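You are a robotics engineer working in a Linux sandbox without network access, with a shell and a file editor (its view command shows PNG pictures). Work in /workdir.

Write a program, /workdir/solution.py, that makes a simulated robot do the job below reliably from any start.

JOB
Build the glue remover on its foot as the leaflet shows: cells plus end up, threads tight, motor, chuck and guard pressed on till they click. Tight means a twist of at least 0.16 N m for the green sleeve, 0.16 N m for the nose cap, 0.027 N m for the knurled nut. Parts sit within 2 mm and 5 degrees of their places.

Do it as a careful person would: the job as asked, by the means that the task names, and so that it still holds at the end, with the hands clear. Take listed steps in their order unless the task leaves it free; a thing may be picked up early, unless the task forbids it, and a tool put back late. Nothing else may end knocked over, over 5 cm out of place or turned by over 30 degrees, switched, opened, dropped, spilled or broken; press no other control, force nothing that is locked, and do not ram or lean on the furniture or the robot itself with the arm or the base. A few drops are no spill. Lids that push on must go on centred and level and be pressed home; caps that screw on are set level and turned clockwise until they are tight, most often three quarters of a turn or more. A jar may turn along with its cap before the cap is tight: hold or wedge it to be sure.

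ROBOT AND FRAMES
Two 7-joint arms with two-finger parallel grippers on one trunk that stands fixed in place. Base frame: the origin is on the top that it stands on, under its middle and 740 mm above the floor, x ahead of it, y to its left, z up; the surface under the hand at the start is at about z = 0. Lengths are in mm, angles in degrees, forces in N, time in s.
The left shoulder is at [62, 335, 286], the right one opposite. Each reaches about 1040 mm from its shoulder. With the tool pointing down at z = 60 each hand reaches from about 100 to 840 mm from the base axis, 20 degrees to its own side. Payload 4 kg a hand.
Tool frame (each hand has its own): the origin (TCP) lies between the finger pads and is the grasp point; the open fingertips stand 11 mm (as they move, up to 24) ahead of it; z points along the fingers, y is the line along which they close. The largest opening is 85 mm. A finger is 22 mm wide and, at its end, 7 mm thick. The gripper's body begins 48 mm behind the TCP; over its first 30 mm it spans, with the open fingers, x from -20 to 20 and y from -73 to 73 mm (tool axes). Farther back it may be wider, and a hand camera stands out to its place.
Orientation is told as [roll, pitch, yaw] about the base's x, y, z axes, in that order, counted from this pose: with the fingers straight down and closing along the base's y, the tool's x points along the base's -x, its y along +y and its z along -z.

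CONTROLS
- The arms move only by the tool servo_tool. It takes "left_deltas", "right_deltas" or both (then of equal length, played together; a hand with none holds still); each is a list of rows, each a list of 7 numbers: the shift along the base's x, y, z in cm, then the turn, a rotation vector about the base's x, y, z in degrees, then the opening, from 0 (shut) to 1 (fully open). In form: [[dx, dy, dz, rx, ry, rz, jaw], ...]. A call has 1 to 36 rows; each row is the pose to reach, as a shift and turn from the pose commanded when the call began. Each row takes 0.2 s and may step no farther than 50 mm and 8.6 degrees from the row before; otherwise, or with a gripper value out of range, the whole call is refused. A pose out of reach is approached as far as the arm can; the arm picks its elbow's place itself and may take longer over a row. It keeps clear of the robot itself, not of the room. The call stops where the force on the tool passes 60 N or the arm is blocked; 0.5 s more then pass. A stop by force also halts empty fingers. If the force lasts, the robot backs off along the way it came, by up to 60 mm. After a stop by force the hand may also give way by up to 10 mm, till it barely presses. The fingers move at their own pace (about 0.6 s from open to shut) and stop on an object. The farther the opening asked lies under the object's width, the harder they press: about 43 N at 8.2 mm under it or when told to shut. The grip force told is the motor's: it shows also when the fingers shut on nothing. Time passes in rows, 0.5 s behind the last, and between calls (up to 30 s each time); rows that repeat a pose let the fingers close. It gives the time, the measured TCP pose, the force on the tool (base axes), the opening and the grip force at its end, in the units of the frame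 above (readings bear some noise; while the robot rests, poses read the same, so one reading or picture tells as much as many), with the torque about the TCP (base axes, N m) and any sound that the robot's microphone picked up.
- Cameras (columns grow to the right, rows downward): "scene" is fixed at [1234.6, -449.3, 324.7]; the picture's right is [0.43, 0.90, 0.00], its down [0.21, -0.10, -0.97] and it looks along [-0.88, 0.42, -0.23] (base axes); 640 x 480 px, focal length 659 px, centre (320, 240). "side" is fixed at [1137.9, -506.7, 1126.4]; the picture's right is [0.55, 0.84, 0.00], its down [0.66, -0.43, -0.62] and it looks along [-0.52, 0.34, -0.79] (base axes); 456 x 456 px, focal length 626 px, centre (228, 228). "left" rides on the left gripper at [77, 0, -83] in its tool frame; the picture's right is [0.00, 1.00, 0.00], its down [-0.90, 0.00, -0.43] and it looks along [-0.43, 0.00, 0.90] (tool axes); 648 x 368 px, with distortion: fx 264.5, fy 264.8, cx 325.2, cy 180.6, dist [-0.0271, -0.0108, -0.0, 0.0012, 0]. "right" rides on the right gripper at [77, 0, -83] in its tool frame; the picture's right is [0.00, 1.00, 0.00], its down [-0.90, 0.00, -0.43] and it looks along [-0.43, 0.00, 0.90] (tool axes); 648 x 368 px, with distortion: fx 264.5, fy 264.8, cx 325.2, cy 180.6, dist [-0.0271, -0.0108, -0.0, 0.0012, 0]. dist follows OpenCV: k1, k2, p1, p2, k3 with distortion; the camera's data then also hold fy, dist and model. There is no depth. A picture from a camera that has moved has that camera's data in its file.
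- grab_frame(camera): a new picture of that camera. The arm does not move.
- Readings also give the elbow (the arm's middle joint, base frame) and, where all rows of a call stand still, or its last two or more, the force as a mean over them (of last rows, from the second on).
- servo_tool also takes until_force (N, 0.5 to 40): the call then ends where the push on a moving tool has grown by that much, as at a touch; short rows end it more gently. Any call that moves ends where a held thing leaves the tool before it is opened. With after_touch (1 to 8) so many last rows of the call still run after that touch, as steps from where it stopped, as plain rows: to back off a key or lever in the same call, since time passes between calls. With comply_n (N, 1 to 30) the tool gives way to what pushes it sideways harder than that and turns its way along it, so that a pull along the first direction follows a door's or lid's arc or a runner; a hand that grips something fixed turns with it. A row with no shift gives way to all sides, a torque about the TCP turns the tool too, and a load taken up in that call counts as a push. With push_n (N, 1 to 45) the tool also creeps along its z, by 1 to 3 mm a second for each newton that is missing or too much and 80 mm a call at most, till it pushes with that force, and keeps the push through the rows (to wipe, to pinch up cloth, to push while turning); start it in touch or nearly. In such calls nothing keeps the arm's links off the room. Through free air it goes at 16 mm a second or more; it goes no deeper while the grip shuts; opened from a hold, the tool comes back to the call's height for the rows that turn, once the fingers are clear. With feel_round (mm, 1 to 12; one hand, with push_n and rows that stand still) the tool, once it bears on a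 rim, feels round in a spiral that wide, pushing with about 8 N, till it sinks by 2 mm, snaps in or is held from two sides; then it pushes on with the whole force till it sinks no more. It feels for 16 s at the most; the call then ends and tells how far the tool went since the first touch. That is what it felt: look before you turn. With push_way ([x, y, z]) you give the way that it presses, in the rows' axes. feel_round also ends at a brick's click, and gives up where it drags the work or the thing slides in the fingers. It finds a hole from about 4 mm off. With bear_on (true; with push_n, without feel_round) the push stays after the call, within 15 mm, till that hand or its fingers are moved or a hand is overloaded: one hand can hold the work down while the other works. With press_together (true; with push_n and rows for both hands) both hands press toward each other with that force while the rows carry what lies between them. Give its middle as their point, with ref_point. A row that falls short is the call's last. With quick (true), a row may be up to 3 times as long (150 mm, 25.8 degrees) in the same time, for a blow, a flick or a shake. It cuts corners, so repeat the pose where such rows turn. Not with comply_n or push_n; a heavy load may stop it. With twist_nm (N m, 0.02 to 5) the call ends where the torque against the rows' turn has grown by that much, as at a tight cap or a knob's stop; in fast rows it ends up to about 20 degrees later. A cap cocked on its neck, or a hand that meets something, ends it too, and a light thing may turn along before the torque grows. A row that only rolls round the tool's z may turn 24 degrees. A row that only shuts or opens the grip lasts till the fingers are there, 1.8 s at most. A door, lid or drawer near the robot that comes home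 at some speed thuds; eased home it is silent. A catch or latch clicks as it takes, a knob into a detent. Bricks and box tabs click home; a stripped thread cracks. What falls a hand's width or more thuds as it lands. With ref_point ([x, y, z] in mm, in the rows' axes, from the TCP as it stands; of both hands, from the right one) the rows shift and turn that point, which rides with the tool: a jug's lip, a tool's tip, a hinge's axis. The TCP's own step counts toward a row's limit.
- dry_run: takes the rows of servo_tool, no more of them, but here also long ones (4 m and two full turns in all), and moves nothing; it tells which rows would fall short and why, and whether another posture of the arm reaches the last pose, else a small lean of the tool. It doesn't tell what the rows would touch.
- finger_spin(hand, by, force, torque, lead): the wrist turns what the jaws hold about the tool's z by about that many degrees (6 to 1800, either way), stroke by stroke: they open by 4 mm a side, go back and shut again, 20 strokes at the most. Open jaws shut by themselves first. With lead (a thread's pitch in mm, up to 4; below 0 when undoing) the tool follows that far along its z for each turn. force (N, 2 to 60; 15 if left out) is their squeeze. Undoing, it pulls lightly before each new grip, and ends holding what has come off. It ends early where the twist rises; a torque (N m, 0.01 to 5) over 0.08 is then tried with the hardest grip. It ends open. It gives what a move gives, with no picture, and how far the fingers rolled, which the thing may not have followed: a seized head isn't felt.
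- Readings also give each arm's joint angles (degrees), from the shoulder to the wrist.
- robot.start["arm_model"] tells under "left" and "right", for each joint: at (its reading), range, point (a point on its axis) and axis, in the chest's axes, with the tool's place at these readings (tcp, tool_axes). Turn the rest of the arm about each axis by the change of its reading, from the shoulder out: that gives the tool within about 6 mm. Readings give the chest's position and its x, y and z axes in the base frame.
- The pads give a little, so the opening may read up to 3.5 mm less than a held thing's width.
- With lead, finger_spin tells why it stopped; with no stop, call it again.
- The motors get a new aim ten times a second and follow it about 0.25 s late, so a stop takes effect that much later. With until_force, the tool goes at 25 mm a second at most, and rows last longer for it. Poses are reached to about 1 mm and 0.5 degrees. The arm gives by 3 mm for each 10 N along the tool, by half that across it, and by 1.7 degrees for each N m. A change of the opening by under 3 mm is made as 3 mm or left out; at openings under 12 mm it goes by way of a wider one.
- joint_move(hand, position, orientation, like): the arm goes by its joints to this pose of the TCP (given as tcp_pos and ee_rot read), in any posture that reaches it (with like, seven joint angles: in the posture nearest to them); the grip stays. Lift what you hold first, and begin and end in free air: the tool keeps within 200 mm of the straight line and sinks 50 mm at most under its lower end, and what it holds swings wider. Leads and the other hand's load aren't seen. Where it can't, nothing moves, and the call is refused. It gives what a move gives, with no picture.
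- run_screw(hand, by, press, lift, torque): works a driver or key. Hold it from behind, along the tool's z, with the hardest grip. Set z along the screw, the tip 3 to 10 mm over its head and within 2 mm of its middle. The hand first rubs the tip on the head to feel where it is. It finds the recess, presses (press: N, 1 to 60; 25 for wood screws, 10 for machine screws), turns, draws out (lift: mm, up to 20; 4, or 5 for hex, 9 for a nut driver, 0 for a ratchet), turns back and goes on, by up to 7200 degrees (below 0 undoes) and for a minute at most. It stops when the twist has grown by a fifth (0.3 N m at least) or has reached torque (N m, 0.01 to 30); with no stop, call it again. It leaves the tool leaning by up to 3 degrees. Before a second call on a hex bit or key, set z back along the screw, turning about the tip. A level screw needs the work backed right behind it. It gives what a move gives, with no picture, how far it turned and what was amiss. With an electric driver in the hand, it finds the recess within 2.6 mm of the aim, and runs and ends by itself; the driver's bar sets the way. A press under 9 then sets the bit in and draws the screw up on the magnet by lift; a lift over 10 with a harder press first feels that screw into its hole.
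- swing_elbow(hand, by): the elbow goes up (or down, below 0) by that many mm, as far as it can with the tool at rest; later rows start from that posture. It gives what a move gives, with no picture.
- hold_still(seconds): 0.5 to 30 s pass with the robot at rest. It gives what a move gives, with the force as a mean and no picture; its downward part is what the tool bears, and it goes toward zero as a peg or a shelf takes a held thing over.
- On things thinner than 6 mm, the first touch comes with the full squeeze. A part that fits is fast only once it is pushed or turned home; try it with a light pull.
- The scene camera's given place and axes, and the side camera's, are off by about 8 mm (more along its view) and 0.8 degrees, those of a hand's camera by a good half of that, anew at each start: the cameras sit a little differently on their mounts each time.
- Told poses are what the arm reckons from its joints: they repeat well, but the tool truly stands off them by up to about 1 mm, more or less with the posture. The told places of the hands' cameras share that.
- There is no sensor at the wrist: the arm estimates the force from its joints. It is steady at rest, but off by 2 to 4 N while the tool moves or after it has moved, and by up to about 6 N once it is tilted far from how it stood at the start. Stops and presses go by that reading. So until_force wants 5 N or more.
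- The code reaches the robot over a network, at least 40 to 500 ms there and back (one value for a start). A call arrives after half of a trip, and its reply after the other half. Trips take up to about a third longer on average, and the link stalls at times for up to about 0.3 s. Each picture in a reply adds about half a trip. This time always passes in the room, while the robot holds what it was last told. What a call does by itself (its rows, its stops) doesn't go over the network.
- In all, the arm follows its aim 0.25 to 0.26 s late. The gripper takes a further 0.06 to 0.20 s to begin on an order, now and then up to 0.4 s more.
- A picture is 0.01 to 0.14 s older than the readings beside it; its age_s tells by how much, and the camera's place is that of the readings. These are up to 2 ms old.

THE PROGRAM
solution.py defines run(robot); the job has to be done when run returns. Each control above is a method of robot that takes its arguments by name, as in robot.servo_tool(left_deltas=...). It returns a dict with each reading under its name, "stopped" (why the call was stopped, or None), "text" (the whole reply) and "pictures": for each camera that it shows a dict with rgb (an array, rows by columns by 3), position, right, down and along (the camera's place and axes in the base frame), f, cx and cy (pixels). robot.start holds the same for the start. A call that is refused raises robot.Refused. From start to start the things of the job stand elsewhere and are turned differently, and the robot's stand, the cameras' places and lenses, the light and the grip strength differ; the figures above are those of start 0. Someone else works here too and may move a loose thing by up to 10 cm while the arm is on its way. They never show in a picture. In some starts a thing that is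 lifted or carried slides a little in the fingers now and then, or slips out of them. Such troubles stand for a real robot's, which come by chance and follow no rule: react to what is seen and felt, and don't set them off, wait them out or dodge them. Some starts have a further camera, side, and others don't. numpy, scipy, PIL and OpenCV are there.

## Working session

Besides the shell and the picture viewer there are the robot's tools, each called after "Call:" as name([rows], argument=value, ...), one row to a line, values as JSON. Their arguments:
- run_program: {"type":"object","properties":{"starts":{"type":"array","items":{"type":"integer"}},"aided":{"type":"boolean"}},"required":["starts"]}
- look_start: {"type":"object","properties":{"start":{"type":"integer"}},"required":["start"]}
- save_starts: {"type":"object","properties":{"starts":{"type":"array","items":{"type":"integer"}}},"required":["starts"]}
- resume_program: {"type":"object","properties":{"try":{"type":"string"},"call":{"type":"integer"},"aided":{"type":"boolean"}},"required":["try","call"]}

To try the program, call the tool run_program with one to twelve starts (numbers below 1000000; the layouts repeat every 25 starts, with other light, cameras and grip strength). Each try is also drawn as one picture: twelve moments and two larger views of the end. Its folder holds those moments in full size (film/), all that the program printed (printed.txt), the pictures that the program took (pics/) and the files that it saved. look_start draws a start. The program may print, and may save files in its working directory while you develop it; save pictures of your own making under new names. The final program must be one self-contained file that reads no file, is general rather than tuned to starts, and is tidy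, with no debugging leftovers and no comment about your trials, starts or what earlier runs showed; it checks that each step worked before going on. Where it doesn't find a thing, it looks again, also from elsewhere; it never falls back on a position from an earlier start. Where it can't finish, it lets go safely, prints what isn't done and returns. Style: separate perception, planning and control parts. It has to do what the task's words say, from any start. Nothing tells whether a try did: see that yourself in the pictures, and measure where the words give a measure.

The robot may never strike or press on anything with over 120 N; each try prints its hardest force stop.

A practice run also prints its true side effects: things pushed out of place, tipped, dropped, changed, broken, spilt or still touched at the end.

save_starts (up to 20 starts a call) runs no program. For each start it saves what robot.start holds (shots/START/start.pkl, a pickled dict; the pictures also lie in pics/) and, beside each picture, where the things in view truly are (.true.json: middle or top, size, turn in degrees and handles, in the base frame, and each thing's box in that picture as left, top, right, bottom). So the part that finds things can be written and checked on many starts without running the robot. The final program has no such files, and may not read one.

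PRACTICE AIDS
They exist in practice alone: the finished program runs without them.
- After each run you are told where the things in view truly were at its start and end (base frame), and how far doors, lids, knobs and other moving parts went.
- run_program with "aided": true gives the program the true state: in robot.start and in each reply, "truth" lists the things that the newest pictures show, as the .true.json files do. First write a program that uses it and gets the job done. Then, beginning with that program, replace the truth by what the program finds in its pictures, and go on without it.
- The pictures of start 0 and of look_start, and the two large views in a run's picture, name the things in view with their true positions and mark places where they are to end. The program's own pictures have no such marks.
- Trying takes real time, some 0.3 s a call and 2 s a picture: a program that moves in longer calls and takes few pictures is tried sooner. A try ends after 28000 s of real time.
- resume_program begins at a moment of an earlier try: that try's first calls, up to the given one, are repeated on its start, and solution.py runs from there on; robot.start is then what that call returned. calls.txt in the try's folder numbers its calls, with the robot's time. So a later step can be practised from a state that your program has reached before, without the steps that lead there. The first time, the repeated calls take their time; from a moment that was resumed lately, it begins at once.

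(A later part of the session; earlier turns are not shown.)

View /workdir/v/a.png

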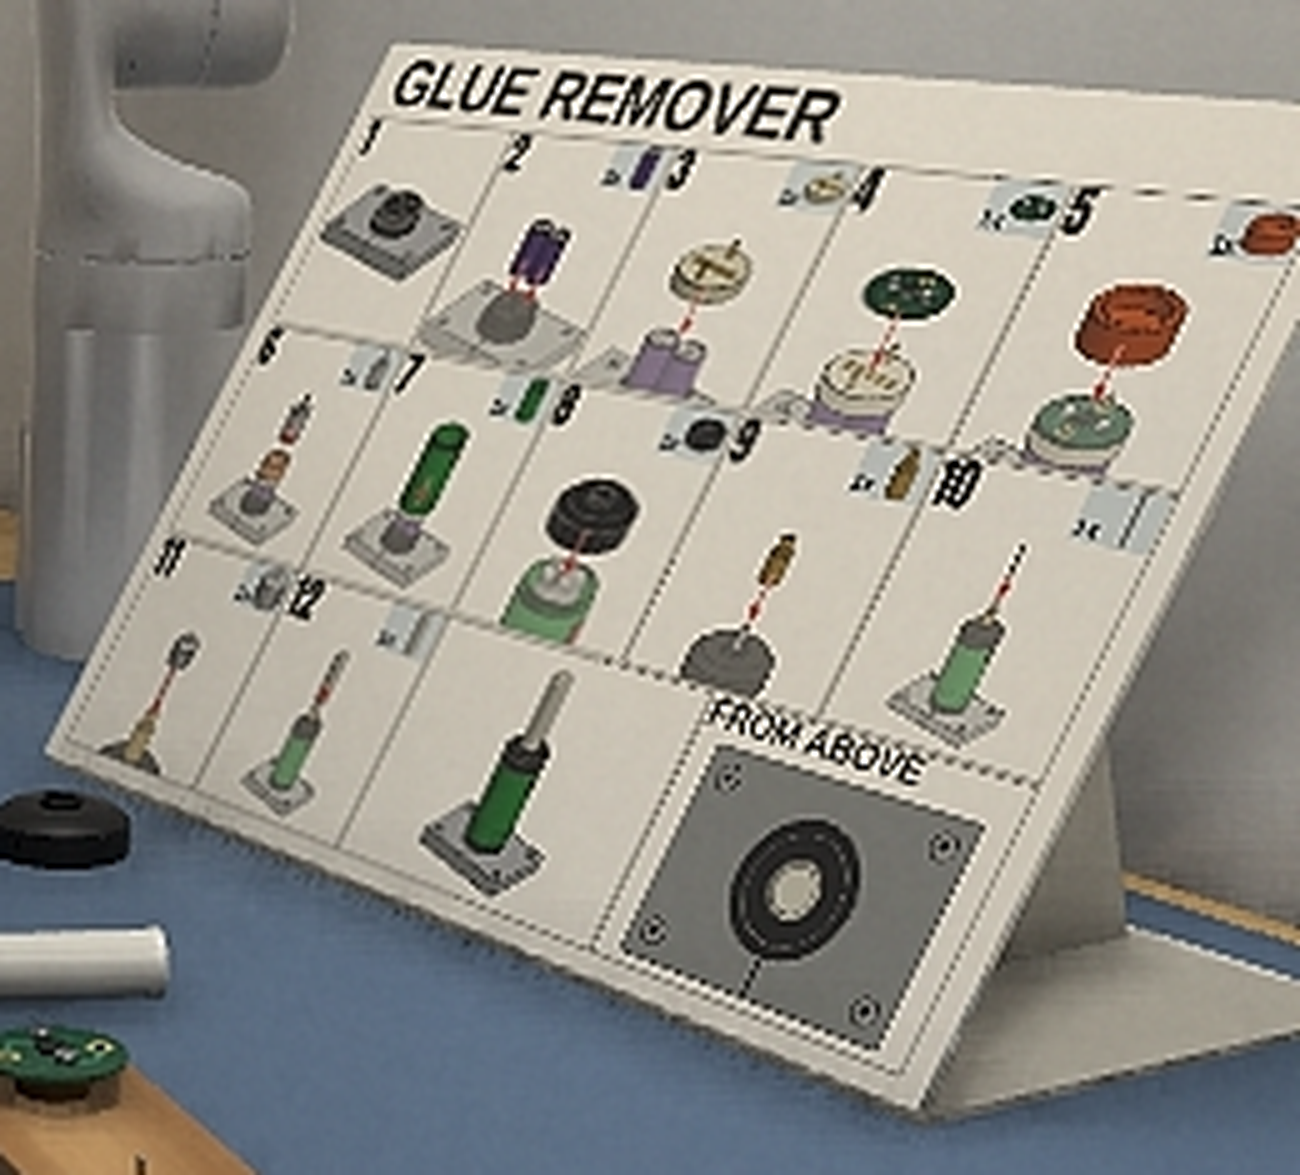

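View /workdir/v/b.png

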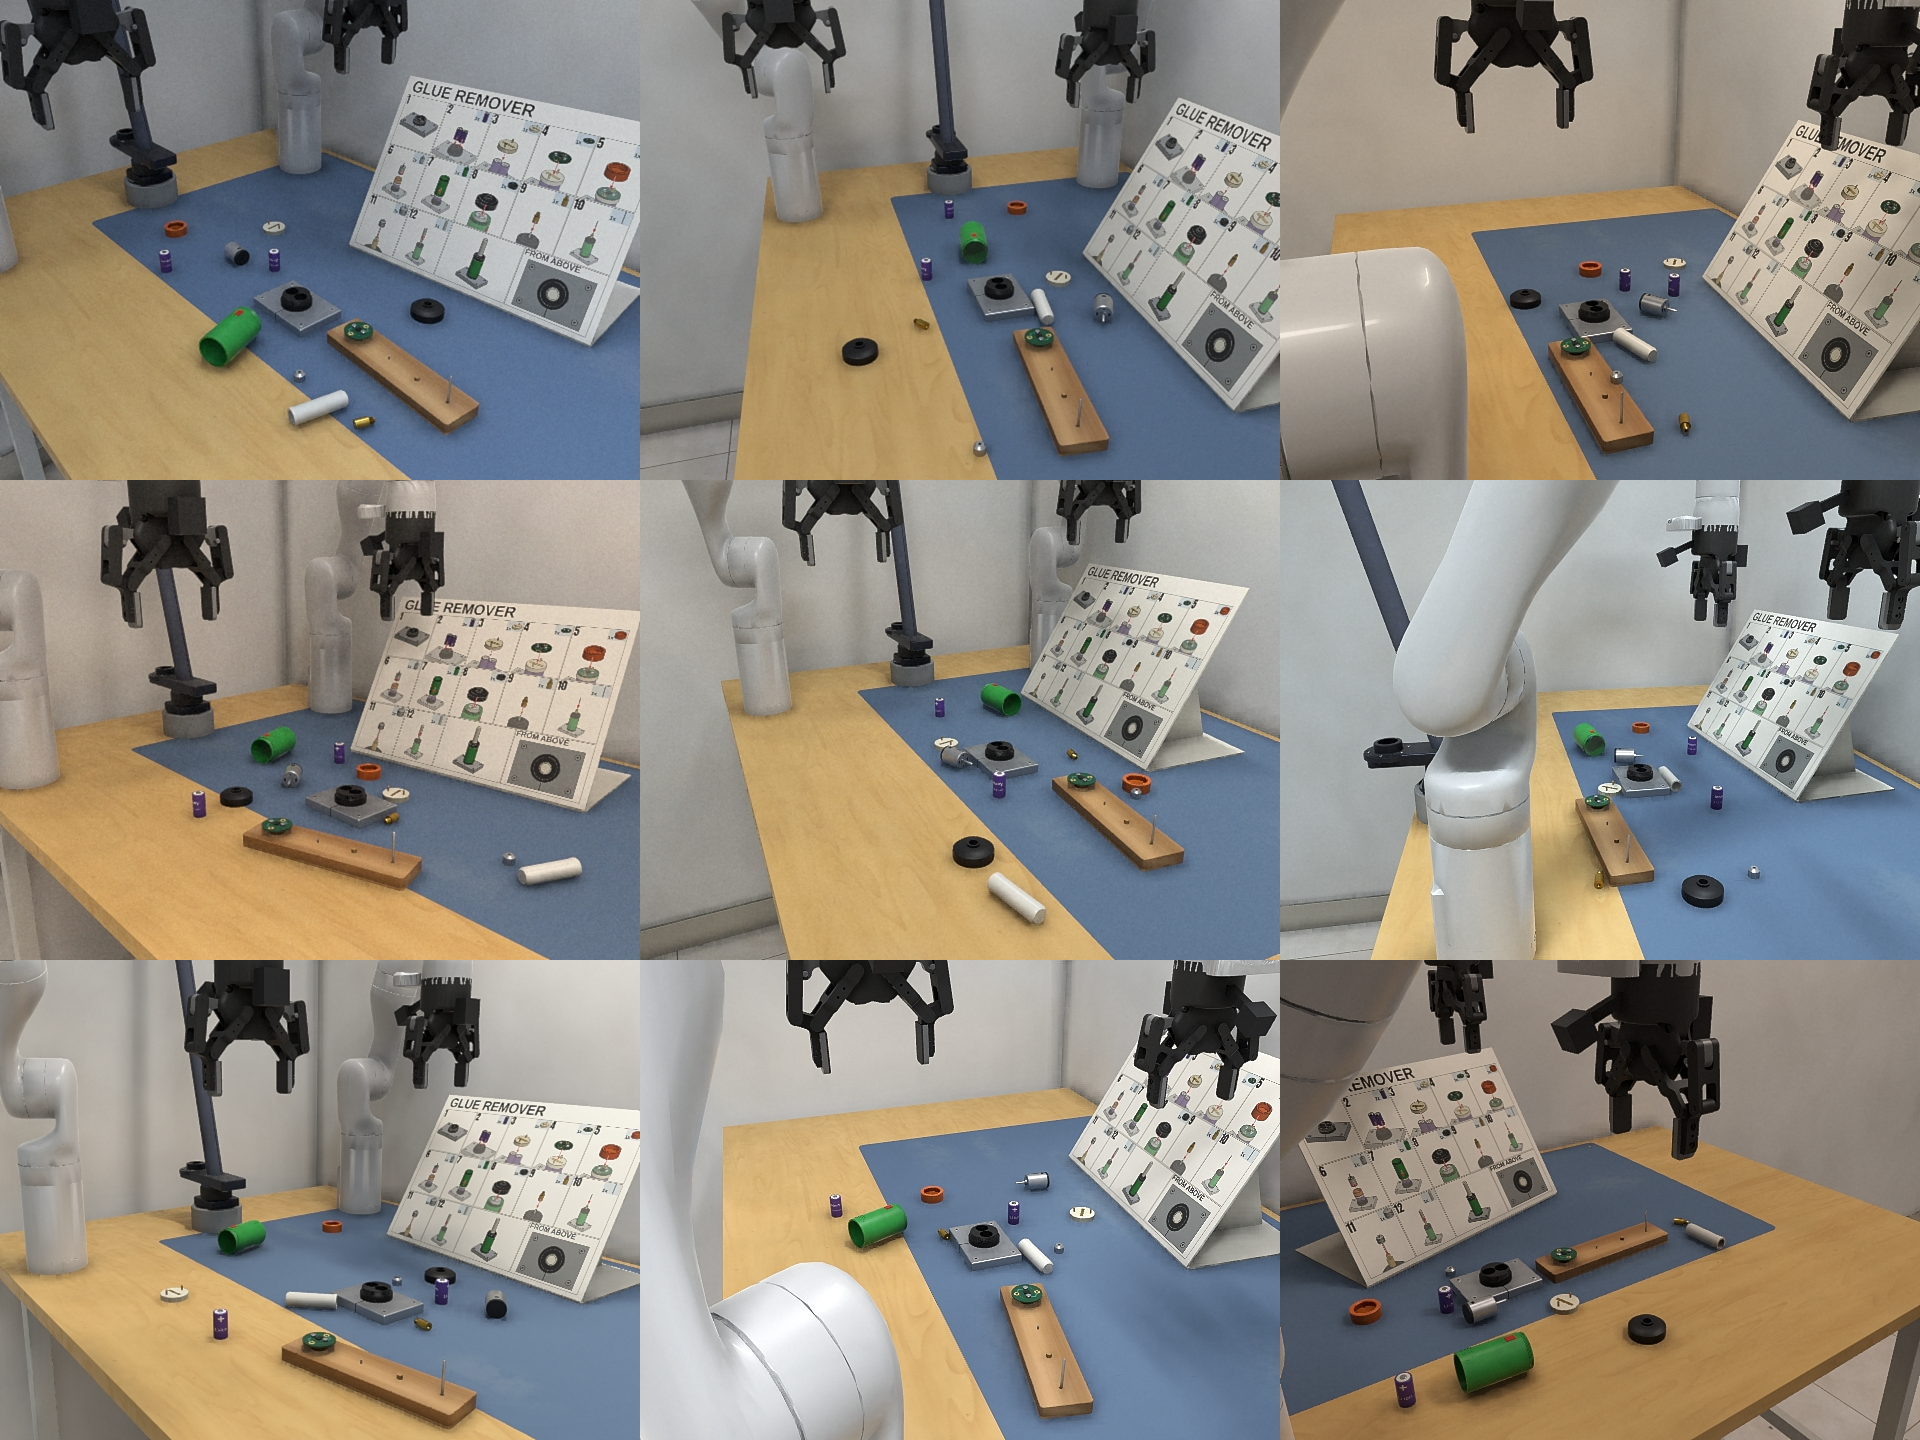

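Call:
save_starts(starts=[12,13,14,15,16,17,18,19,20,21,22,23,24,25,26,50])

```text
shots/12: start.pkl, pics/000_scene.true.json, pics/000_right.true.json, pics/000_left.true.json, pics/000_side.true.json
shots/13: start.pkl, pics/000_scene.true.json, pics/000_right.true.json, pics/000_left.true.json, pics/000_side.true.json
shots/14: start.pkl, pics/000_scene.true.json, pics/000_right.true.json, pics/000_left.true.json, pics/000_side.true.json
shots/15: start.pkl, pics/000_scene.true.json, pics/000_right.true.json, pics/000_left.true.json, pics/000_side.true.json
shots/16: start.pkl, pics/000_scene.true.json, pics/000_right.true.json, pics/000_left.true.json, pics/000_side.true.json
shots/17: start.pkl, pics/000_scene.true.json, pics/000_right.true.json, pics/000_left.true.json, pics/000_side.true.json
shots/18: start.pkl, pics/000_scene.true.json, pics/000_right.true.json, pics/000_left.true.json, pics/000_side.true.json
shots/19: start.pkl, pics/000_scene.true.json, pics/000_right.true.json, pics/000_left.true.json, pics/000_side.true.json
shots/20: start.pkl, pics/000_scene.true.json, pics/000_right.true.json, pics/000_left.true.json, pics/000_side.true.json
shots/21: start.pkl, pics/000_scene.true.json, pics/000_right.true.json, pics/000_left.true.json, pics/000_side.true.json
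shots/22: start.pkl, pics/000_scene.true.json, pics/000_right.true.json, pics/000_left.true.json, pics/000_side.true.json
shots/23: start.pkl, pics/000_scene.true.json, pics/000_right.true.json, pics/000_left.true.json, pics/000_side.true.json
shots/24: start.pkl, pics/000_scene.true.json, pics/000_right.true.json, pics/000_left.true.json, pics/000_side.true.json
shots/25: start.pkl, pics/000_scene.true.json, pics/000_right.true.json, pics/000_left.true.json, pics/000_side.true.json
shots/26: start.pkl, pics/000_scene.true.json, pics/000_right.true.json, pics/000_left.true.json, pics/000_side.true.json
shots/50: start.pkl, pics/000_scene.true.json, pics/000_right.true.json, pics/000_left.true.json, pics/000_side.true.json
```

```bash
cd /workdir; mkdir -p tools; cat > tools/lay.py <<'E'
import pickle,json,glob,numpy as np,cv2
def things(i):
    T={}
    for f in glob.glob(f'/workdir/shots/{i}/pics/*.true.json'):
        for t in json.load(open(f))['things']:
            T[(t['name'],tuple(t['centre']))]=t
    return [T[k] for k in sorted(T)]
if __name__=='__main__':
    col={'brass chuck':(0,180,220),'contact bridge':(160,200,200),'green sleeve':(0,160,0),'knurled nut':(90,90,90),'leaflet':(200,200,200),'motor cup':(0,80,230),'nose cap':(0,0,0),'parts block':(60,120,170),'purple cell':(160,0,120),'rod guard':(255,160,120),'round board':(0,90,0),'silver motor':(130,130,130),'steel rod':(0,0,255)}
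    S=0.36;W=np.full((5*380,5*380,3),255,np.uint8)
    for i in range(25):
        im=np.full((380,380,3),255,np.uint8)
        P=lambda x,y:(int(190-y*S),int(370-x*S))
        for y in(330,-330):cv2.circle(im,P(60,y),int(46*S),(0,0,0),1)
        cv2.circle(im,P(0,0),int(50*S),(0,0,0),1)
        for t in things(i):
            x,y,z=t['centre'];a=np.radians(t['yaw']);sx,sy,sz=t['size']
            if t['tilt']>45: sx=sz
            if t['tilt']>45 or t['name'] in('leaflet','parts block'):
                c,s=np.cos(a),np.sin(a)
                pts=[P(x+c*u*sx/2-s*v*sy/2,y+s*u*sx/2+c*v*sy/2) for u,v in((1,1),(1,-1),(-1,-1),(-1,1))]
                cv2.fillPoly(im,[np.array(pts)],col[t['name']])
            else: cv2.circle(im,P(x,y),max(1,int(sx/2*S)),col[t['name']],-1)
            exp=90 if t['name'] in('brass chuck','green sleeve','rod guard','silver motor') else 0
            if abs(t['tilt']-exp)>2 or (t['foot_top_z'][0]>0 and t['name'] not in('round board','steel rod')):print(i,t)
        print(i,len(things(i)),end='; ')
        cv2.putText(im,str(i),(5,20),0,0.7,(0,0,0));im[0]=0;im[:,0]=0
        W[380*(i//5):380*(i//5+1),380*(i%5):380*(i%5+1)]=im
    cv2.imwrite('v/a.png',W)
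    for i in(0,25,50,1,26):
        print(i,[(t['name'][-5:],t['centre'][:2],t['yaw']) for t in things(i)][:6])
E
python3 tools/lay.py; which gcc cc g++; pip list 2>/dev/null
```

```text
0 14; 1 14; 2 14; 3 {'name': 'knurled nut', 'centre': [423.0, 68.0, 22.0], 'size': [14.0, 14.0, 12.0], 'yaw': -169.0, 'tilt': 0, 'foot_top_z': [16.0, 28.0], 'box': [244, 106, 256, 117]}
3 14; 4 14; 5 13; 6 14; 7 14; 8 14; 9 14; 10 14; 11 14; 12 14; 13 {'name': 'knurled nut', 'centre': [543.0, -53.0, 20.0], 'size': [14.0, 14.0, 12.0], 'yaw': 92.0, 'tilt': 0, 'foot_top_z': [14.0, 26.0], 'box': [184, 182, 194, 192]}
13 14; 14 14; 15 {'name': 'knurled nut', 'centre': [573.0, 81.0, 7.0], 'size': [14.0, 14.0, 12.0], 'yaw': -1.0, 'tilt': 90, 'foot_top_z': [-3.0, 17.0], 'box': [272, 197, 281, 206]}
15 14; 16 14; 17 14; 18 14; 19 14; 20 14; 21 14; 22 14; 23 14; 24 14; 0 [('chuck', [749.0, -109.0], 58.0), ('ridge', [88.0, 158.0], 36.0), ('leeve', [218.0, -68.0], -100.0), ('d nut', [332.0, 71.0], 109.0), ('aflet', [426.0, 291.0], 2.0), ('r cup', [152.0, -142.0], -91.0)]
25 [('chuck', [749.0, -109.0], 58.0), ('ridge', [88.0, 158.0], 36.0), ('leeve', [218.0, -68.0], -100.0), ('d nut', [332.0, 71.0], 109.0), ('aflet', [426.0, 291.0], 2.0), ('r cup', [152.0, -142.0], -91.0)]
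50 [('chuck', [749.0, -109.0], 58.0), ('ridge', [88.0, 158.0], 36.0), ('leeve', [218.0, -68.0], -100.0), ('d nut', [332.0, 71.0], 109.0), ('aflet', [426.0, 291.0], 2.0), ('r cup', [152.0, -142.0], -91.0)]
1 [('chuck', [731.0, -122.0], 68.0), ('ridge', [271.0, 97.0], 97.0), ('leeve', [515.0, -157.0], 111.0), ('d nut', [620.0, -127.0], -35.0), ('aflet', [603.0, 275.0], 6.0), ('r cup', [164.0, -41.0], 1.0)]
26 [('chuck', [731.0, -122.0], 68.0), ('ridge', [271.0, 97.0], 97.0), ('leeve', [515.0, -157.0], 111.0), ('d nut', [620.0, -127.0], -35.0), ('aflet', [603.0, 275.0], 6.0), ('r cup', [164.0, -41.0], 1.0)]which: no gcc in (/usr/local/sbin:/usr/local/bin:/usr/sbin:/usr/bin:/sbin:/bin)
which: no cc in (/usr/local/sbin:/usr/local/bin:/usr/sbin:/usr/bin:/sbin:/bin)
which: no g++ in (/usr/local/sbin:/usr/local/bin:/usr/sbin:/usr/bin:/sbin:/bin)
```

View /workdir/v/a.png

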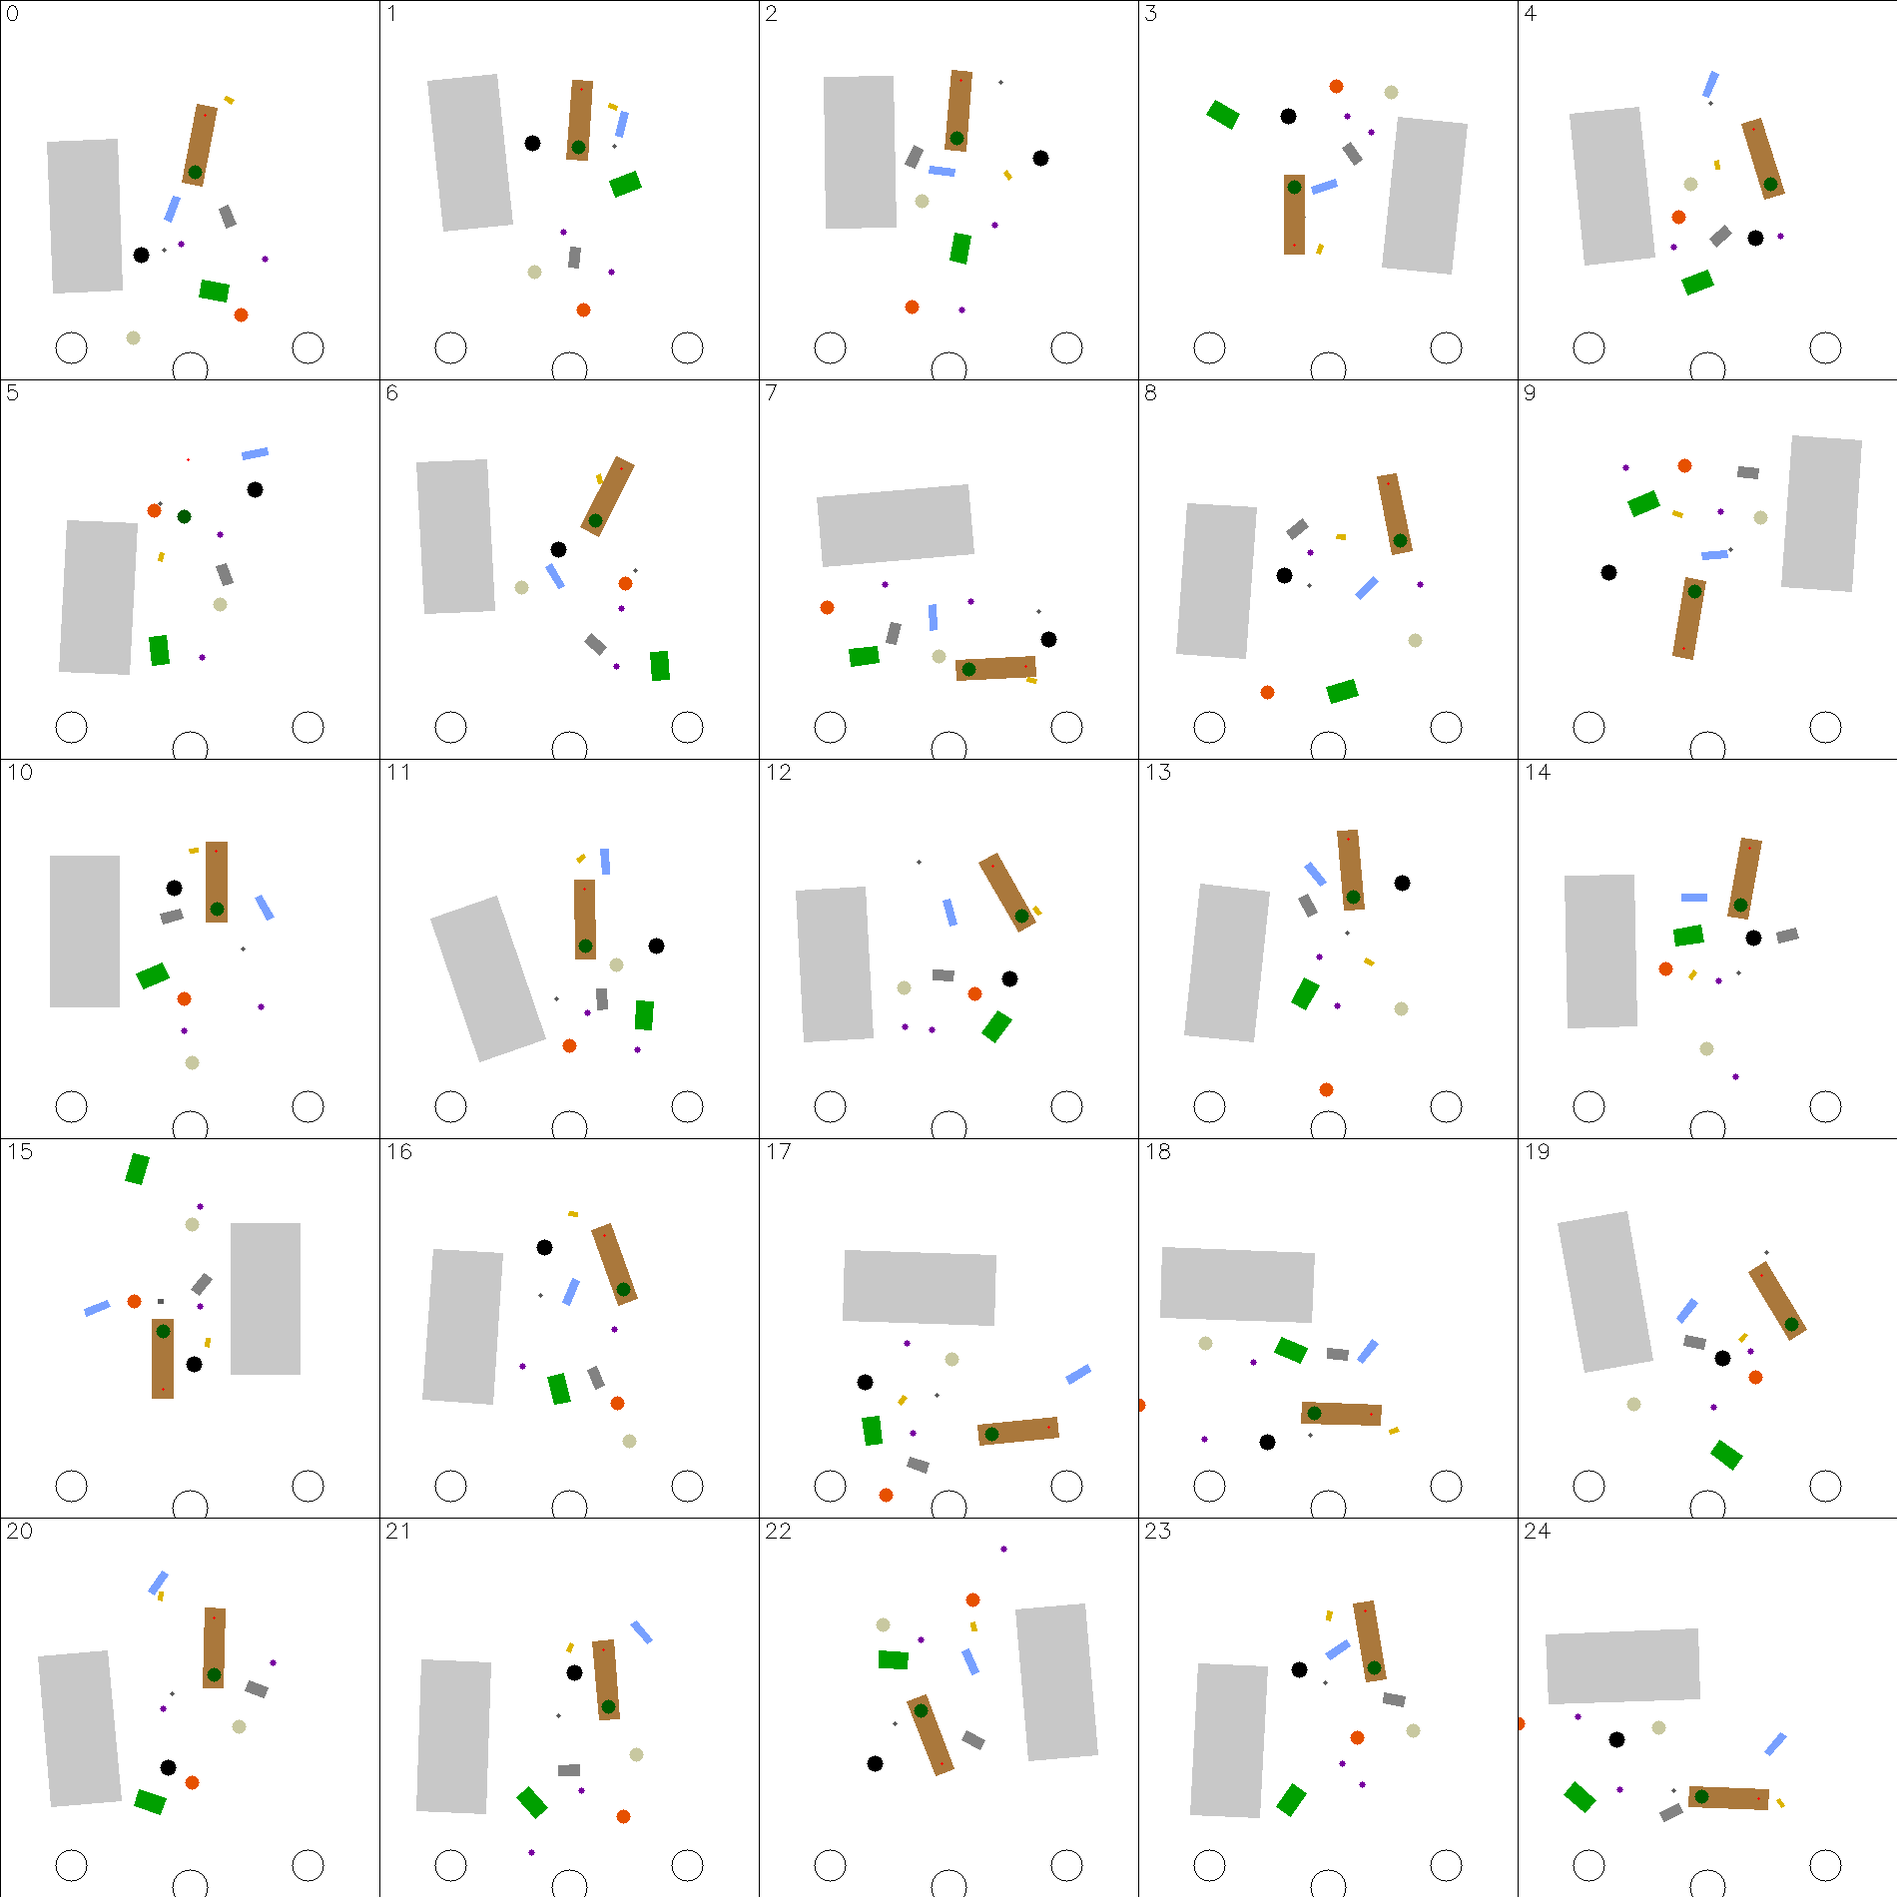

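```bash
cd /workdir; mkdir -p exp; cat > exp/base.py <<'E'
import numpy as np, cv2, time, pickle, os
from scipy.spatial.transform import Rotation as Rot
np.set_printoptions(precision=2,suppress=True,linewidth=160)
R0=np.diag([-1.,1,-1])
def rot_of(e): return Rot.from_euler('xyz',e,degrees=True).as_matrix()@R0
def eul_of(R): return Rot.from_matrix(R@R0).as_euler('xyz',degrees=True)
def Rv(v): return Rot.from_rotvec(np.array(v,float),degrees=True).as_matrix()
def rv(R): return Rot.from_matrix(R).as_rotvec(degrees=True)
def Rz(a): return Rv([0,0,a])
def down(yaw): return Rz(yaw)@R0
def unit(v): v=np.array(v,float); return v/np.linalg.norm(v)
CAMP=np.array([77.,0,-83]); CAMR=np.array([[0,1,0],[-.9024,0,-.4309],[-.4309,0,.9024]]).T
def tool_for_cam(pos,target,dn):
    z=unit(np.array(target)-pos); y=unit(np.array(dn)-z*np.dot(dn,z)); x=np.cross(y,z)
    R=np.array([x,y,z]).T@CAMR.T
    R=Rot.from_matrix(R).as_matrix()
    return np.array(pos)-R@CAMP,R
class Arm:
    def __init__(s,robot,h):
        s.r=robot;s.h=h;s.take(robot.start);s.p=s.mp.copy();s.R=s.mR.copy();s.jaw=s.w/85
    def take(s,o):
        s.o=o;h=s.h
        s.mp=np.array(o[h+'_tcp_pos']);s.mR=rot_of(o[h+'_ee_rot']);s.w=o[h+'_grip_width'];s.F=np.array(o[h+'_wrist_force']);s.T=np.array(o[h+'_wrist_torque']);s.q=np.array(o[h+'_joint angles'])
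    def sync(s): s.p=s.mp.copy();s.R=s.mR.copy()
    def extra(s):
        return ' | '.join(l for l in s.o['text'].split('\n') if not l.startswith(('left_','right_','chest','truth')))
    def show(s,tag=''):
        print(tag,s.h,'p',s.mp,'err',s.mp-s.p,'rerr',rv(s.mR@s.R.T),'F',s.F,'T',s.T.round(3),'w',s.w,s.o[s.h+'_gripper_force'],s.extra())
    def rows(s,poses,**kw):
        while poses:
            ch,poses=poses[:36],poses[36:]
            rows=[[float(x) for x in [*((p-s.p)/10),*rv(R@s.R.T),j]] for p,R,j in ch]
            o=s.r.servo_tool(**{s.h+'_deltas':rows},**kw);s.take(o)
            s.p,s.R,s.jaw=ch[-1][0].copy(),ch[-1][1].copy(),ch[-1][2]
            if o['stopped'] or 'push_n' in kw:
                s.sync();break
        return o
    def path(s,way,step=40,astep=8):
        out=[];p0,R0_=s.p,s.R
        for p,R,j in way:
            p=np.array(p,float);w=rv(R@R0_.T)
            n=int(max(1,np.ceil(np.linalg.norm(p-p0)/step),np.ceil(np.linalg.norm(w)/astep)))
            out+=[(p0+(p-p0)*k/n,Rv(w*k/n)@R0_,j) for k in range(1,n+1)]
            p0,R0_=p,R
        return out
    def go(s,p=None,R=None,w=None,step=40,astep=8,hold=0,**kw):
        p=s.p if p is None else p;R=s.R if R is None else R;j=s.jaw if w is None else w/85
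        P=s.path([(p,R,min(1,j))],step,astep)
        return s.rows(P+[P[-1]]*hold,**kw)
    def by(s,d,**kw): return s.go(s.p+np.array(d,float),**kw)
    def jm(s,p,R,like=None):
        kw={} if like is None else {'like':[float(x) for x in like]}
        o=s.r.joint_move(hand=s.h,position=[float(x) for x in p],orientation=[float(x) for x in eul_of(R)],**kw);s.take(o);s.p=np.array(p,float);s.R=R.copy()
        if o['stopped']: s.sync()
        return o
    def pic(s,cam=None):
        o=s.r.grab_frame(camera=cam or s.h);return o
def truth(o,name): return [t for t in o['truth'] if t['name']==name]
E
cat > exp/e1.py <<'E'
def run(robot):
    print(os.getcwd(),os.listdir('.'),os.path.exists('/workdir/exp'),os.cpu_count())
    print(robot.start['truth'])
    L=Arm(robot,'left');A=Arm(robot,'right')
    t=time.time();o=L.go([250,330,450]);print(time.time()-t,o.keys(),list(o['pictures']));print(o['text']);L.show()
    # leaflet: face from (y=195,z=0) to (y~330,z=265)
    n=unit([0,-0.88,0.47]);up=unit([0,0.47,0.88])
    for h,xs in((222,(290,375,460,545)),(140,(545,460,375,290)),(80,(300,500))):
        for x in xs:
            tg=np.array([x,195+(x-426)*.035,0])+up*h
            d=unit([0,-0.85,0.53]) if h>100 else unit([0,-0.7,0.7])
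            p,R=tool_for_cam(tg+d*135,tg,[0,0,-1])
            if x==290 and h==222:
                print(robot.dry_run(right_deltas=[[*((p-A.p)/10),*rv(R@A.R.T),1]]))
                A.go(p+[0,-100,30],R)
            A.go(p,R,hold=1);A.show();print(A.q)
            t=time.time();o=A.pic();print(time.time()-t)
    print(o.keys(),o['text'])
E
cat exp/base.py exp/e1.py > solution.py
```

```text
(no output)
```

Call:
run_program(starts=[0], aided=true)

```text
start 0: the program ran to its end; ended at 24 s after 23 calls; force stops 0; side effects: none; picture: runs/003_start0/film.png
truly, at the start (base frame, mm): purple cell middle [349.0, 24.0, 18.0], turned -151.0 degrees; purple cell middle [306.0, -209.0, 18.0], turned 15.0 degrees; contact bridge middle [88.0, 158.0, 8.0], turned 36.0 degrees; round board middle [549.0, -14.0, 27.0], turned -11.0 degrees; motor cup middle [152.0, -142.0, 8.0], turned -91.0 degrees; steel rod middle [706.0, -43.0, 28.0], turned -11.0 degrees; silver motor middle [424.0, -105.0, 14.0], turned -158.0 degrees; green sleeve middle [218.0, -68.0, 23.0], turned -100.0 degrees; nose cap middle [317.0, 134.0, 10.0], turned -33.0 degrees; brass chuck middle [749.0, -109.0, 6.0], turned 58.0 degrees; knurled nut middle [332.0, 71.0, 6.0], turned 109.0 degrees; rod guard middle [446.0, 48.0, 10.0], turned -21.0 degrees; leaflet middle [426.0, 291.0, 133.0], turned 2.0 degrees; parts block middle [623.0, -28.0, 13.0], turned -11.0 degrees
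truly, at the end (base frame, mm): purple cell middle [349.0, 24.0, 18.0], turned -151.0 degrees; purple cell middle [306.0, -209.0, 18.0], turned 15.0 degrees; contact bridge middle [88.0, 158.0, 8.0], turned 36.0 degrees; round board middle [549.0, -14.0, 27.0], turned -11.0 degrees; motor cup middle [152.0, -142.0, 8.0], turned -91.0 degrees; steel rod middle [706.0, -43.0, 28.0], turned -11.0 degrees; silver motor middle [424.0, -105.0, 14.0], turned -158.0 degrees; green sleeve middle [218.0, -68.0, 23.0], turned -100.0 degrees; nose cap middle [317.0, 134.0, 10.0], turned -33.0 degrees; brass chuck middle [749.0, -109.0, 6.0], turned 58.0 degrees; knurled nut middle [332.0, 71.0, 6.0], turned 109.0 degrees; rod guard middle [446.0, 48.0, 10.0], turned -21.0 degrees; leaflet middle [426.0, 291.0, 133.0], turned 2.0 degrees; parts block middle [623.0, -28.0, 13.0], turned -11.0 degrees
.6 256.4 181.8] err [ 0.6  -0.72  0.35] rerr [ 0.02  0.02 -0.  ] F [ 2.5  0.  -0.6] T [ 0.08 -0.19  0.46] w 85.0 0.0 clock: 9.6 | right joints allow a turn about the tool's z of: [340.0, -300.0]
[ -1.2 101.7 -86.4 109.2  -8.7 -19.5 109.9]
0.5085108280181885
 right p [459.8 259.6 182.2] err [-0.2  -0.49  0.75] rerr [ 0.02 -0.01  0.  ] F [ 2.5 -0.7  0.1] T [ 0.16 -0.04  0.29] w 85.0 0.0 clock: 11.2 | right joints allow a turn about the tool's z of: [360.0, -180.0]
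[ -2.8  97.2 -83.9  95.3  -9.7  -3.5 107.2]
0.49262499809265137
 right p [545.4 262.6 181.8] err [ 0.4  -0.47  0.35] rerr [ 0.02 -0.02  0.  ] F [ 2.5 -0.5 -0.6] T [ 0.32 -0.03  0.39] w 85.0 0.1 clock: 12.9 | right joints allow a turn about the tool's z of: [320.0, -130.0]
[ -1.1  94.4 -81.4  78.5  -9.7  12.4 104. ]
0.581834077835083
 right p [544.2 224.3 109.2] err [-0.8  -0.13  0.08] rerr [ 0.12  0.02 -0.  ] F [ 1.8 -1.8 -0.5] T [ 0.09 -0.27  0.28] w 85.0 0.2 clock: 14.6 | right joints allow a turn about the tool's z of: [330.0, -120.0]
[ -5.9 102.6 -80.2  79.8  -9.1  14.7 112.1]
0.48427748680114746
 right p [459.9 221.5 109.4] err [-0.1   0.04  0.28] rerr [ 0.02 -0.01 -0.1 ] F [ 2.5 -2.   0.5] T [ 0.07 -0.22  0.37] w 85.0 0.1 clock: 16.2 | right joints allow a turn about the tool's z of: [360.0, -240.0]
[ -8.3 106.6 -81.5  96.4  -6.2  -0.4 113.7]
0.5250396728515625
 right p [374.6 218.3 110. ] err [-0.4  -0.18  0.88] rerr [ 0.02 -0.01 -0.1 ] F [ 2.4 -1.3  0.6] T [-0.05 -0.23  0.44] w 85.0 0.2 clock: 17.9 | right joints allow a turn about the tool's z of: [340.0, -220.0]
[ -7.9 112.2 -82.3 110.4  -4.6 -15.6 117.3]
0.5404655933380127
 right p [289.6 215.3 109.6] err [-0.4  -0.21  0.48] rerr [ 0.02  0.02 -0.  ] F [ 1.9 -1.4  0.1] T [ 0.23 -0.25  0.32] w 85.0 0.0 clock: 19.6 | right joints allow a turn about the tool's z of: [310.0, -210.0]
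[ -4.1 118.  -81.6 122.1   1.6 -31.5 116.9]
0.44565367698669434
 right p [300.5 185.2  65.6] err [ 0.5  -0.2  -0.16] rerr [-0.02  0.03  0.09] F [ 2.5 -2.   0.4] T [ 0.29 -0.08  0.35] w 85.0 0.0 clock: 21.1 | right joints allow a turn about the tool's z of: [320.0, -220.0]
[ -5.1 106.3 -75.9 124.2 -10.5 -35.4 115.7]
0.4990847110748291
 right p [500.2 192.4  66.3] err [0.2  0.   0.54] rerr [-0.02 -0.    0.1 ] F [ 1.4 -0.6 -0.1] T [ 0.14 -0.24  0.3 ] w 85.0 0.1 clock: 23.3 | right joints allow a turn about the tool's z of: [340.0, -150.0]
[ -7.4  92.  -68.6  91.8 -17.8   4.9 112.3]
0.5474658012390137
dict_keys(['stopped', 'text', 'taken', 'truth', 'pictures']) taken
```

```bash
cd /workdir; ls runs/003_start0 runs/003_start0/pics; head -c 7500 runs/003_start0/printed.txt | cut -c1-700; head -5 runs/003_start0/calls.txt | cut -c1-200
cat > tools/mont.py <<'E'
import sys,cv2,numpy as np
# mont.py out cols scale [crop=x0,y0,x1,y1] files...
out,cols,sc=sys.argv[1],int(sys.argv[2]),float(sys.argv[3]);fs=sys.argv[4:];crop=None
if fs[0].startswith('crop='): crop=[int(x) for x in fs[0][5:].split(',')];fs=fs[1:]
ims=[]
for f in fs:
    im=cv2.imread(f)
    if crop: im=im[crop[1]:crop[3],crop[0]:crop[2]]
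    im=cv2.resize(im,None,fx=sc,fy=sc,interpolation=cv2.INTER_CUBIC if sc>=1 else cv2.INTER_AREA)
    cv2.putText(im,f.split('/')[-1][:-4],(3,14),0,0.5,(0,255,255),1);ims.append(im)
h=max(i.shape[0] for i in ims);w=max(i.shape[1] for i in ims)
W=np.zeros((h*((len(ims)+cols-1)//cols),w*cols,3),np.uint8)
for k,im in enumerate(ims): W[h*(k//cols):h*(k//cols)+im.shape[0],w*(k%cols):w*(k%cols)+im.shape[1]]=im
cv2.imwrite(out,W)
E
python3 tools/mont.py v/a.png 3 1 runs/003_start0/pics/*right.png
```

```text
runs/003_start0:
calls.txt
film
film.png
pics
printed.txt
solution.py

runs/003_start0/pics:
000_left.json
000_left.png
000_right.json
000_right.png
000_scene.json
000_scene.png
000_side.json
000_side.png
006_right.json
006_right.png
008_right.json
008_right.png
010_right.json
010_right.png
013_right.json
013_right.png
015_right.json
015_right.png
017_right.json
017_right.png
020_right.json
020_right.png
022_right.json
022_right.png
024_right.json
024_right.png
027_right.json
027_right.png
/workdir/runs/003_start0 ['.link', 'solution.py', 'printed.txt', 'pics'] True 2
[{'name': 'purple cell', 'centre': [349.0, 24.0, 18.0], 'size': [18.0, 18.0, 35.0], 'yaw': -151.0, 'tilt': 0, 'foot_top_z': [0.0, 35.0]}, {'name': 'purple cell', 'centre': [306.0, -209.0, 18.0], 'size': [18.0, 18.0, 35.0], 'yaw': 15.0, 'tilt': 0, 'foot_top_z': [0.0, 35.0]}, {'name': 'contact bridge', 'centre': [88.0, 158.0, 8.0], 'size': [40.0, 40.0, 16.0], 'yaw': 36.0, 'tilt': 0, 'foot_top_z': [0.0, 16.0]}, {'name': 'round board', 'centre': [549.0, -14.0, 27.0], 'size': [39.0, 39.0, 4.0], 'yaw': -11.0, 'tilt': 0, 'foot_top_z': [25.0, 29.0]}, {'name': 'motor cup', 'centre': [152.0, -142.0, 8.0], 'size': [39.0, 39.0, 15.0], 'yaw': -91.0, 'tilt': 0, 'foot_top_z': [0.0, 15.0]}, {'name': 'steel 
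1.1869192123413086 dict_keys(['stopped', 'text', 'clock', 'left_tcp_pos', 'left_ee_rot', 'left_wrist_force', 'left_wrist_torque', 'left_grip_width', 'left_gripper_force', 'left_joint angles', 'left_elbow', 'right_tcp_pos', 'right_ee_rot', 'right_wrist_force', 'right_wrist_torque', 'right_grip_width', 'right_gripper_force', 'right_joint angles', 'right_elbow', "left joints allow a turn about the tool's z of", 'chest position', 'chest axes', 'truth', 'pictures']) []
clock: 2.4
left_tcp_pos: [250.1, 330.1, 449.4]
left_ee_rot: [-0.1, -0.1, 0.0]
left_wrist_force: [0.2, -0.6, -0.8]
left_wrist_torque: [0.1, 0.04, -0.12]
left_grip_width: 85.0
left_gripper_force: 0.1
left_joint angles: [12.7, -16.6, 8.0, 93.7, 2.2, 102.7, 175.4]
left_elbow: [-55.1, 362.0, 689.0]
right_tcp_pos: [402.4, -222.1, 352.6]
right_ee_rot: [0.0, -0.1, 0.1]
right_wrist_force: [0.3, -0.6, -0.7]
right_wrist_torque: [0.08, 0.04, -0.01]
right_grip_width: 85.0
right_gripper_force: 0.0
right_joint angles: [-37.5, 18.6, -73.9, 89.7, 17.9, 85.1, 143.1]
right_elbow: [155.9, -416.0, 687.2]
left joints allow a turn about the tool's z of: [0.0, -360.0]
chest position: [0.0, 0.2, 285.8]
chest axes: [[1.0, 0.0001, 0.0], [-0.0001, 1.0, 0.0], [0.0, 0.0, 1.0]]
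 left p [250.1 330.1 449.4] err [ 0.1  0.1 -0.6] rerr [-0.1 -0.1 -0. ] F [ 0.2 -0.6 -0.8] T [ 0.1   0.04 -0.12] w 85.0 0.1 clock: 2.4 | left joints allow a turn about the tool's z of: [0.0, -360.0]
{'stopped': None, 'text': 'every row is in reach', 'every row is in reach': '', 'truth': [{'name': 'purple cell', 'centre': [349.0, 24.0, 18.0], 'size': [18.0, 18.0, 35.0], 'yaw': -151.0, 'tilt': 0, 'foot_top_z': [0.0, 35.0]}, {'name': 'purple cell', 'centre': [306.0, -209.0, 18.0], 'size': [18.0, 18.0, 35.0], 'yaw': 15.0, 'tilt': 0, 'foot_top_z': [0.0, 35.0]}, {'name': 'contact bridge', 'centre': [88.0, 158.0, 8.0], 'size': [40.0, 40.0, 16.0], 'yaw': 36.0, 'tilt': 0, 'foot_top_z': [0.0, 16.0]}, {'name': 'round board', 'centre': [549.0, -14.0, 27.0], 'size': [39.0, 39.0, 4.0], 'yaw': -11.0, 'tilt': 0, 'foot_top_z': [25.0, 29.0]}, {'name': 'motor cup', 'centre': [152.0, -142.0, 8.0], 'size': 
 right p [289.8 254.3 181.4] err [-0.2   0.16 -0.05] rerr [ 0.02  0.04 -0.  ] F [ 3.4 -2.4 -1.7] T [ 0.45 -0.43  0.46] w 85.0 0.1 clock: 7.9 | right joints allow a turn about the tool's z of: [320.0, -260.0]
[  4.3 106.2 -87.8 120.8  -4.5 -36.8 109.5]
0.5175096988677979
 right p [375.6 256.4 181.8] err [ 0.6  -0.72  0.35] rerr [ 0.02  0.02 -0.  ] F [ 2.5  0.  -0.6] T [ 0.08 -0.19  0.46] w 85.0 0.0 clock: 9.6 | right joints allow a turn about the tool's z of: [340.0, -300.0]
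[ -1.2 101.7 -86.4 109.2  -8.7 -19.5 109.9]
0.5085108280181885
 right p [459.8 259.6 182.2] err [-0.2  -0.49  0.75] rerr [ 0.02 -0.01  0.  ] F [ 2.5 -0.7  0.1] T [ 0.16 -0.04  0.29] w 85.0 0.0 clock: 11.2 | right joints allow a turn about the tool's z of: [360.0, -180.0]
[ -2.8  97.2 -83.9  95.3  -9.7  -3.5 107.2]
0.49262499809265137
 right p [545.4 262.6 181.8] err [ 0.4  -0.47  0.35] rerr [ 0.02 -0.02  0.  ] F [ 2.5 -0.5 -0.6] T [ 0.32 -0.03  0.39] w 85.0 0.1 clock: 12.9 | right joints allow a turn about the tool's z of: [320.0, -130.0]
[ -1.1  94.4 -81.4  78.5  -9.7  12.4 104. ]
0.581834077835083
 right p [544.2 224.3 109.2] err [-0.8  -0.13  0.08] rerr [ 0.12  0.02 -0.  ] F [ 1.8 -1.8 -0.5] T [ 0.09 -0.27  0.28] w 85.0 0.2 clock: 14.6 | right joints allow a turn about the tool's z of: [330.0, -120.0]
[ -5.9 102.6 -80.2  79.8  -9.1  14.7 112.1]
0.48427748680114746
 right p [459.9 221.5 109.4] err [-0.1   0.04  0.28] rerr [ 0.02 -0.01 -0.1 ] F [ 2.5 -2.   0.5] T [ 0.07 -0.22  0.37] w 85.0 0.1 clock: 16.2 | right joints allow a turn about the tool's z of: [360.0, -240.0]
[ -8.3 106.6 -81.5  96.4  -6.2  -0.4 113.7]
0.5250396728515625
 right p [374.6 218.3 110. ] err [-0.4  -0.18  0.88] rerr [ 0.02 -0.01 -0.1 ] F [ 2.4 -1.3  0.6] T [-0.05 -0.23  0.44] w 85.0 0.2 clock: 17.9 | right joints allow a turn about the tool's z of: [340.0, -220.0]
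[ -7.9 112.2 -82.3 110.4  -4.6 -15.6 117.3]
0.5404655933380127
 right p [289.6 215.3 109.6] err [-0.4  -0.21  0.48] rerr [ 0.02  0.02 -0.  ] F [ 1.9 -1.4  0.1] T [ 0.23 -0.25  0.32] w 85.0 0.0 clock: 19.6 | right joints allow a turn about the tool's z of: [310.0, -210.0]
[ -4.1 118.  -81.6 122.1   1.6 -31.5 116.9]
0.44565367698669434
 right p [300.5 185.2  65
1 2.4 s servo_tool
2 2.5 s dry_run
3 6.4 s servo_tool
4 7.9 s servo_tool
5 8.0 s grab_frame
```

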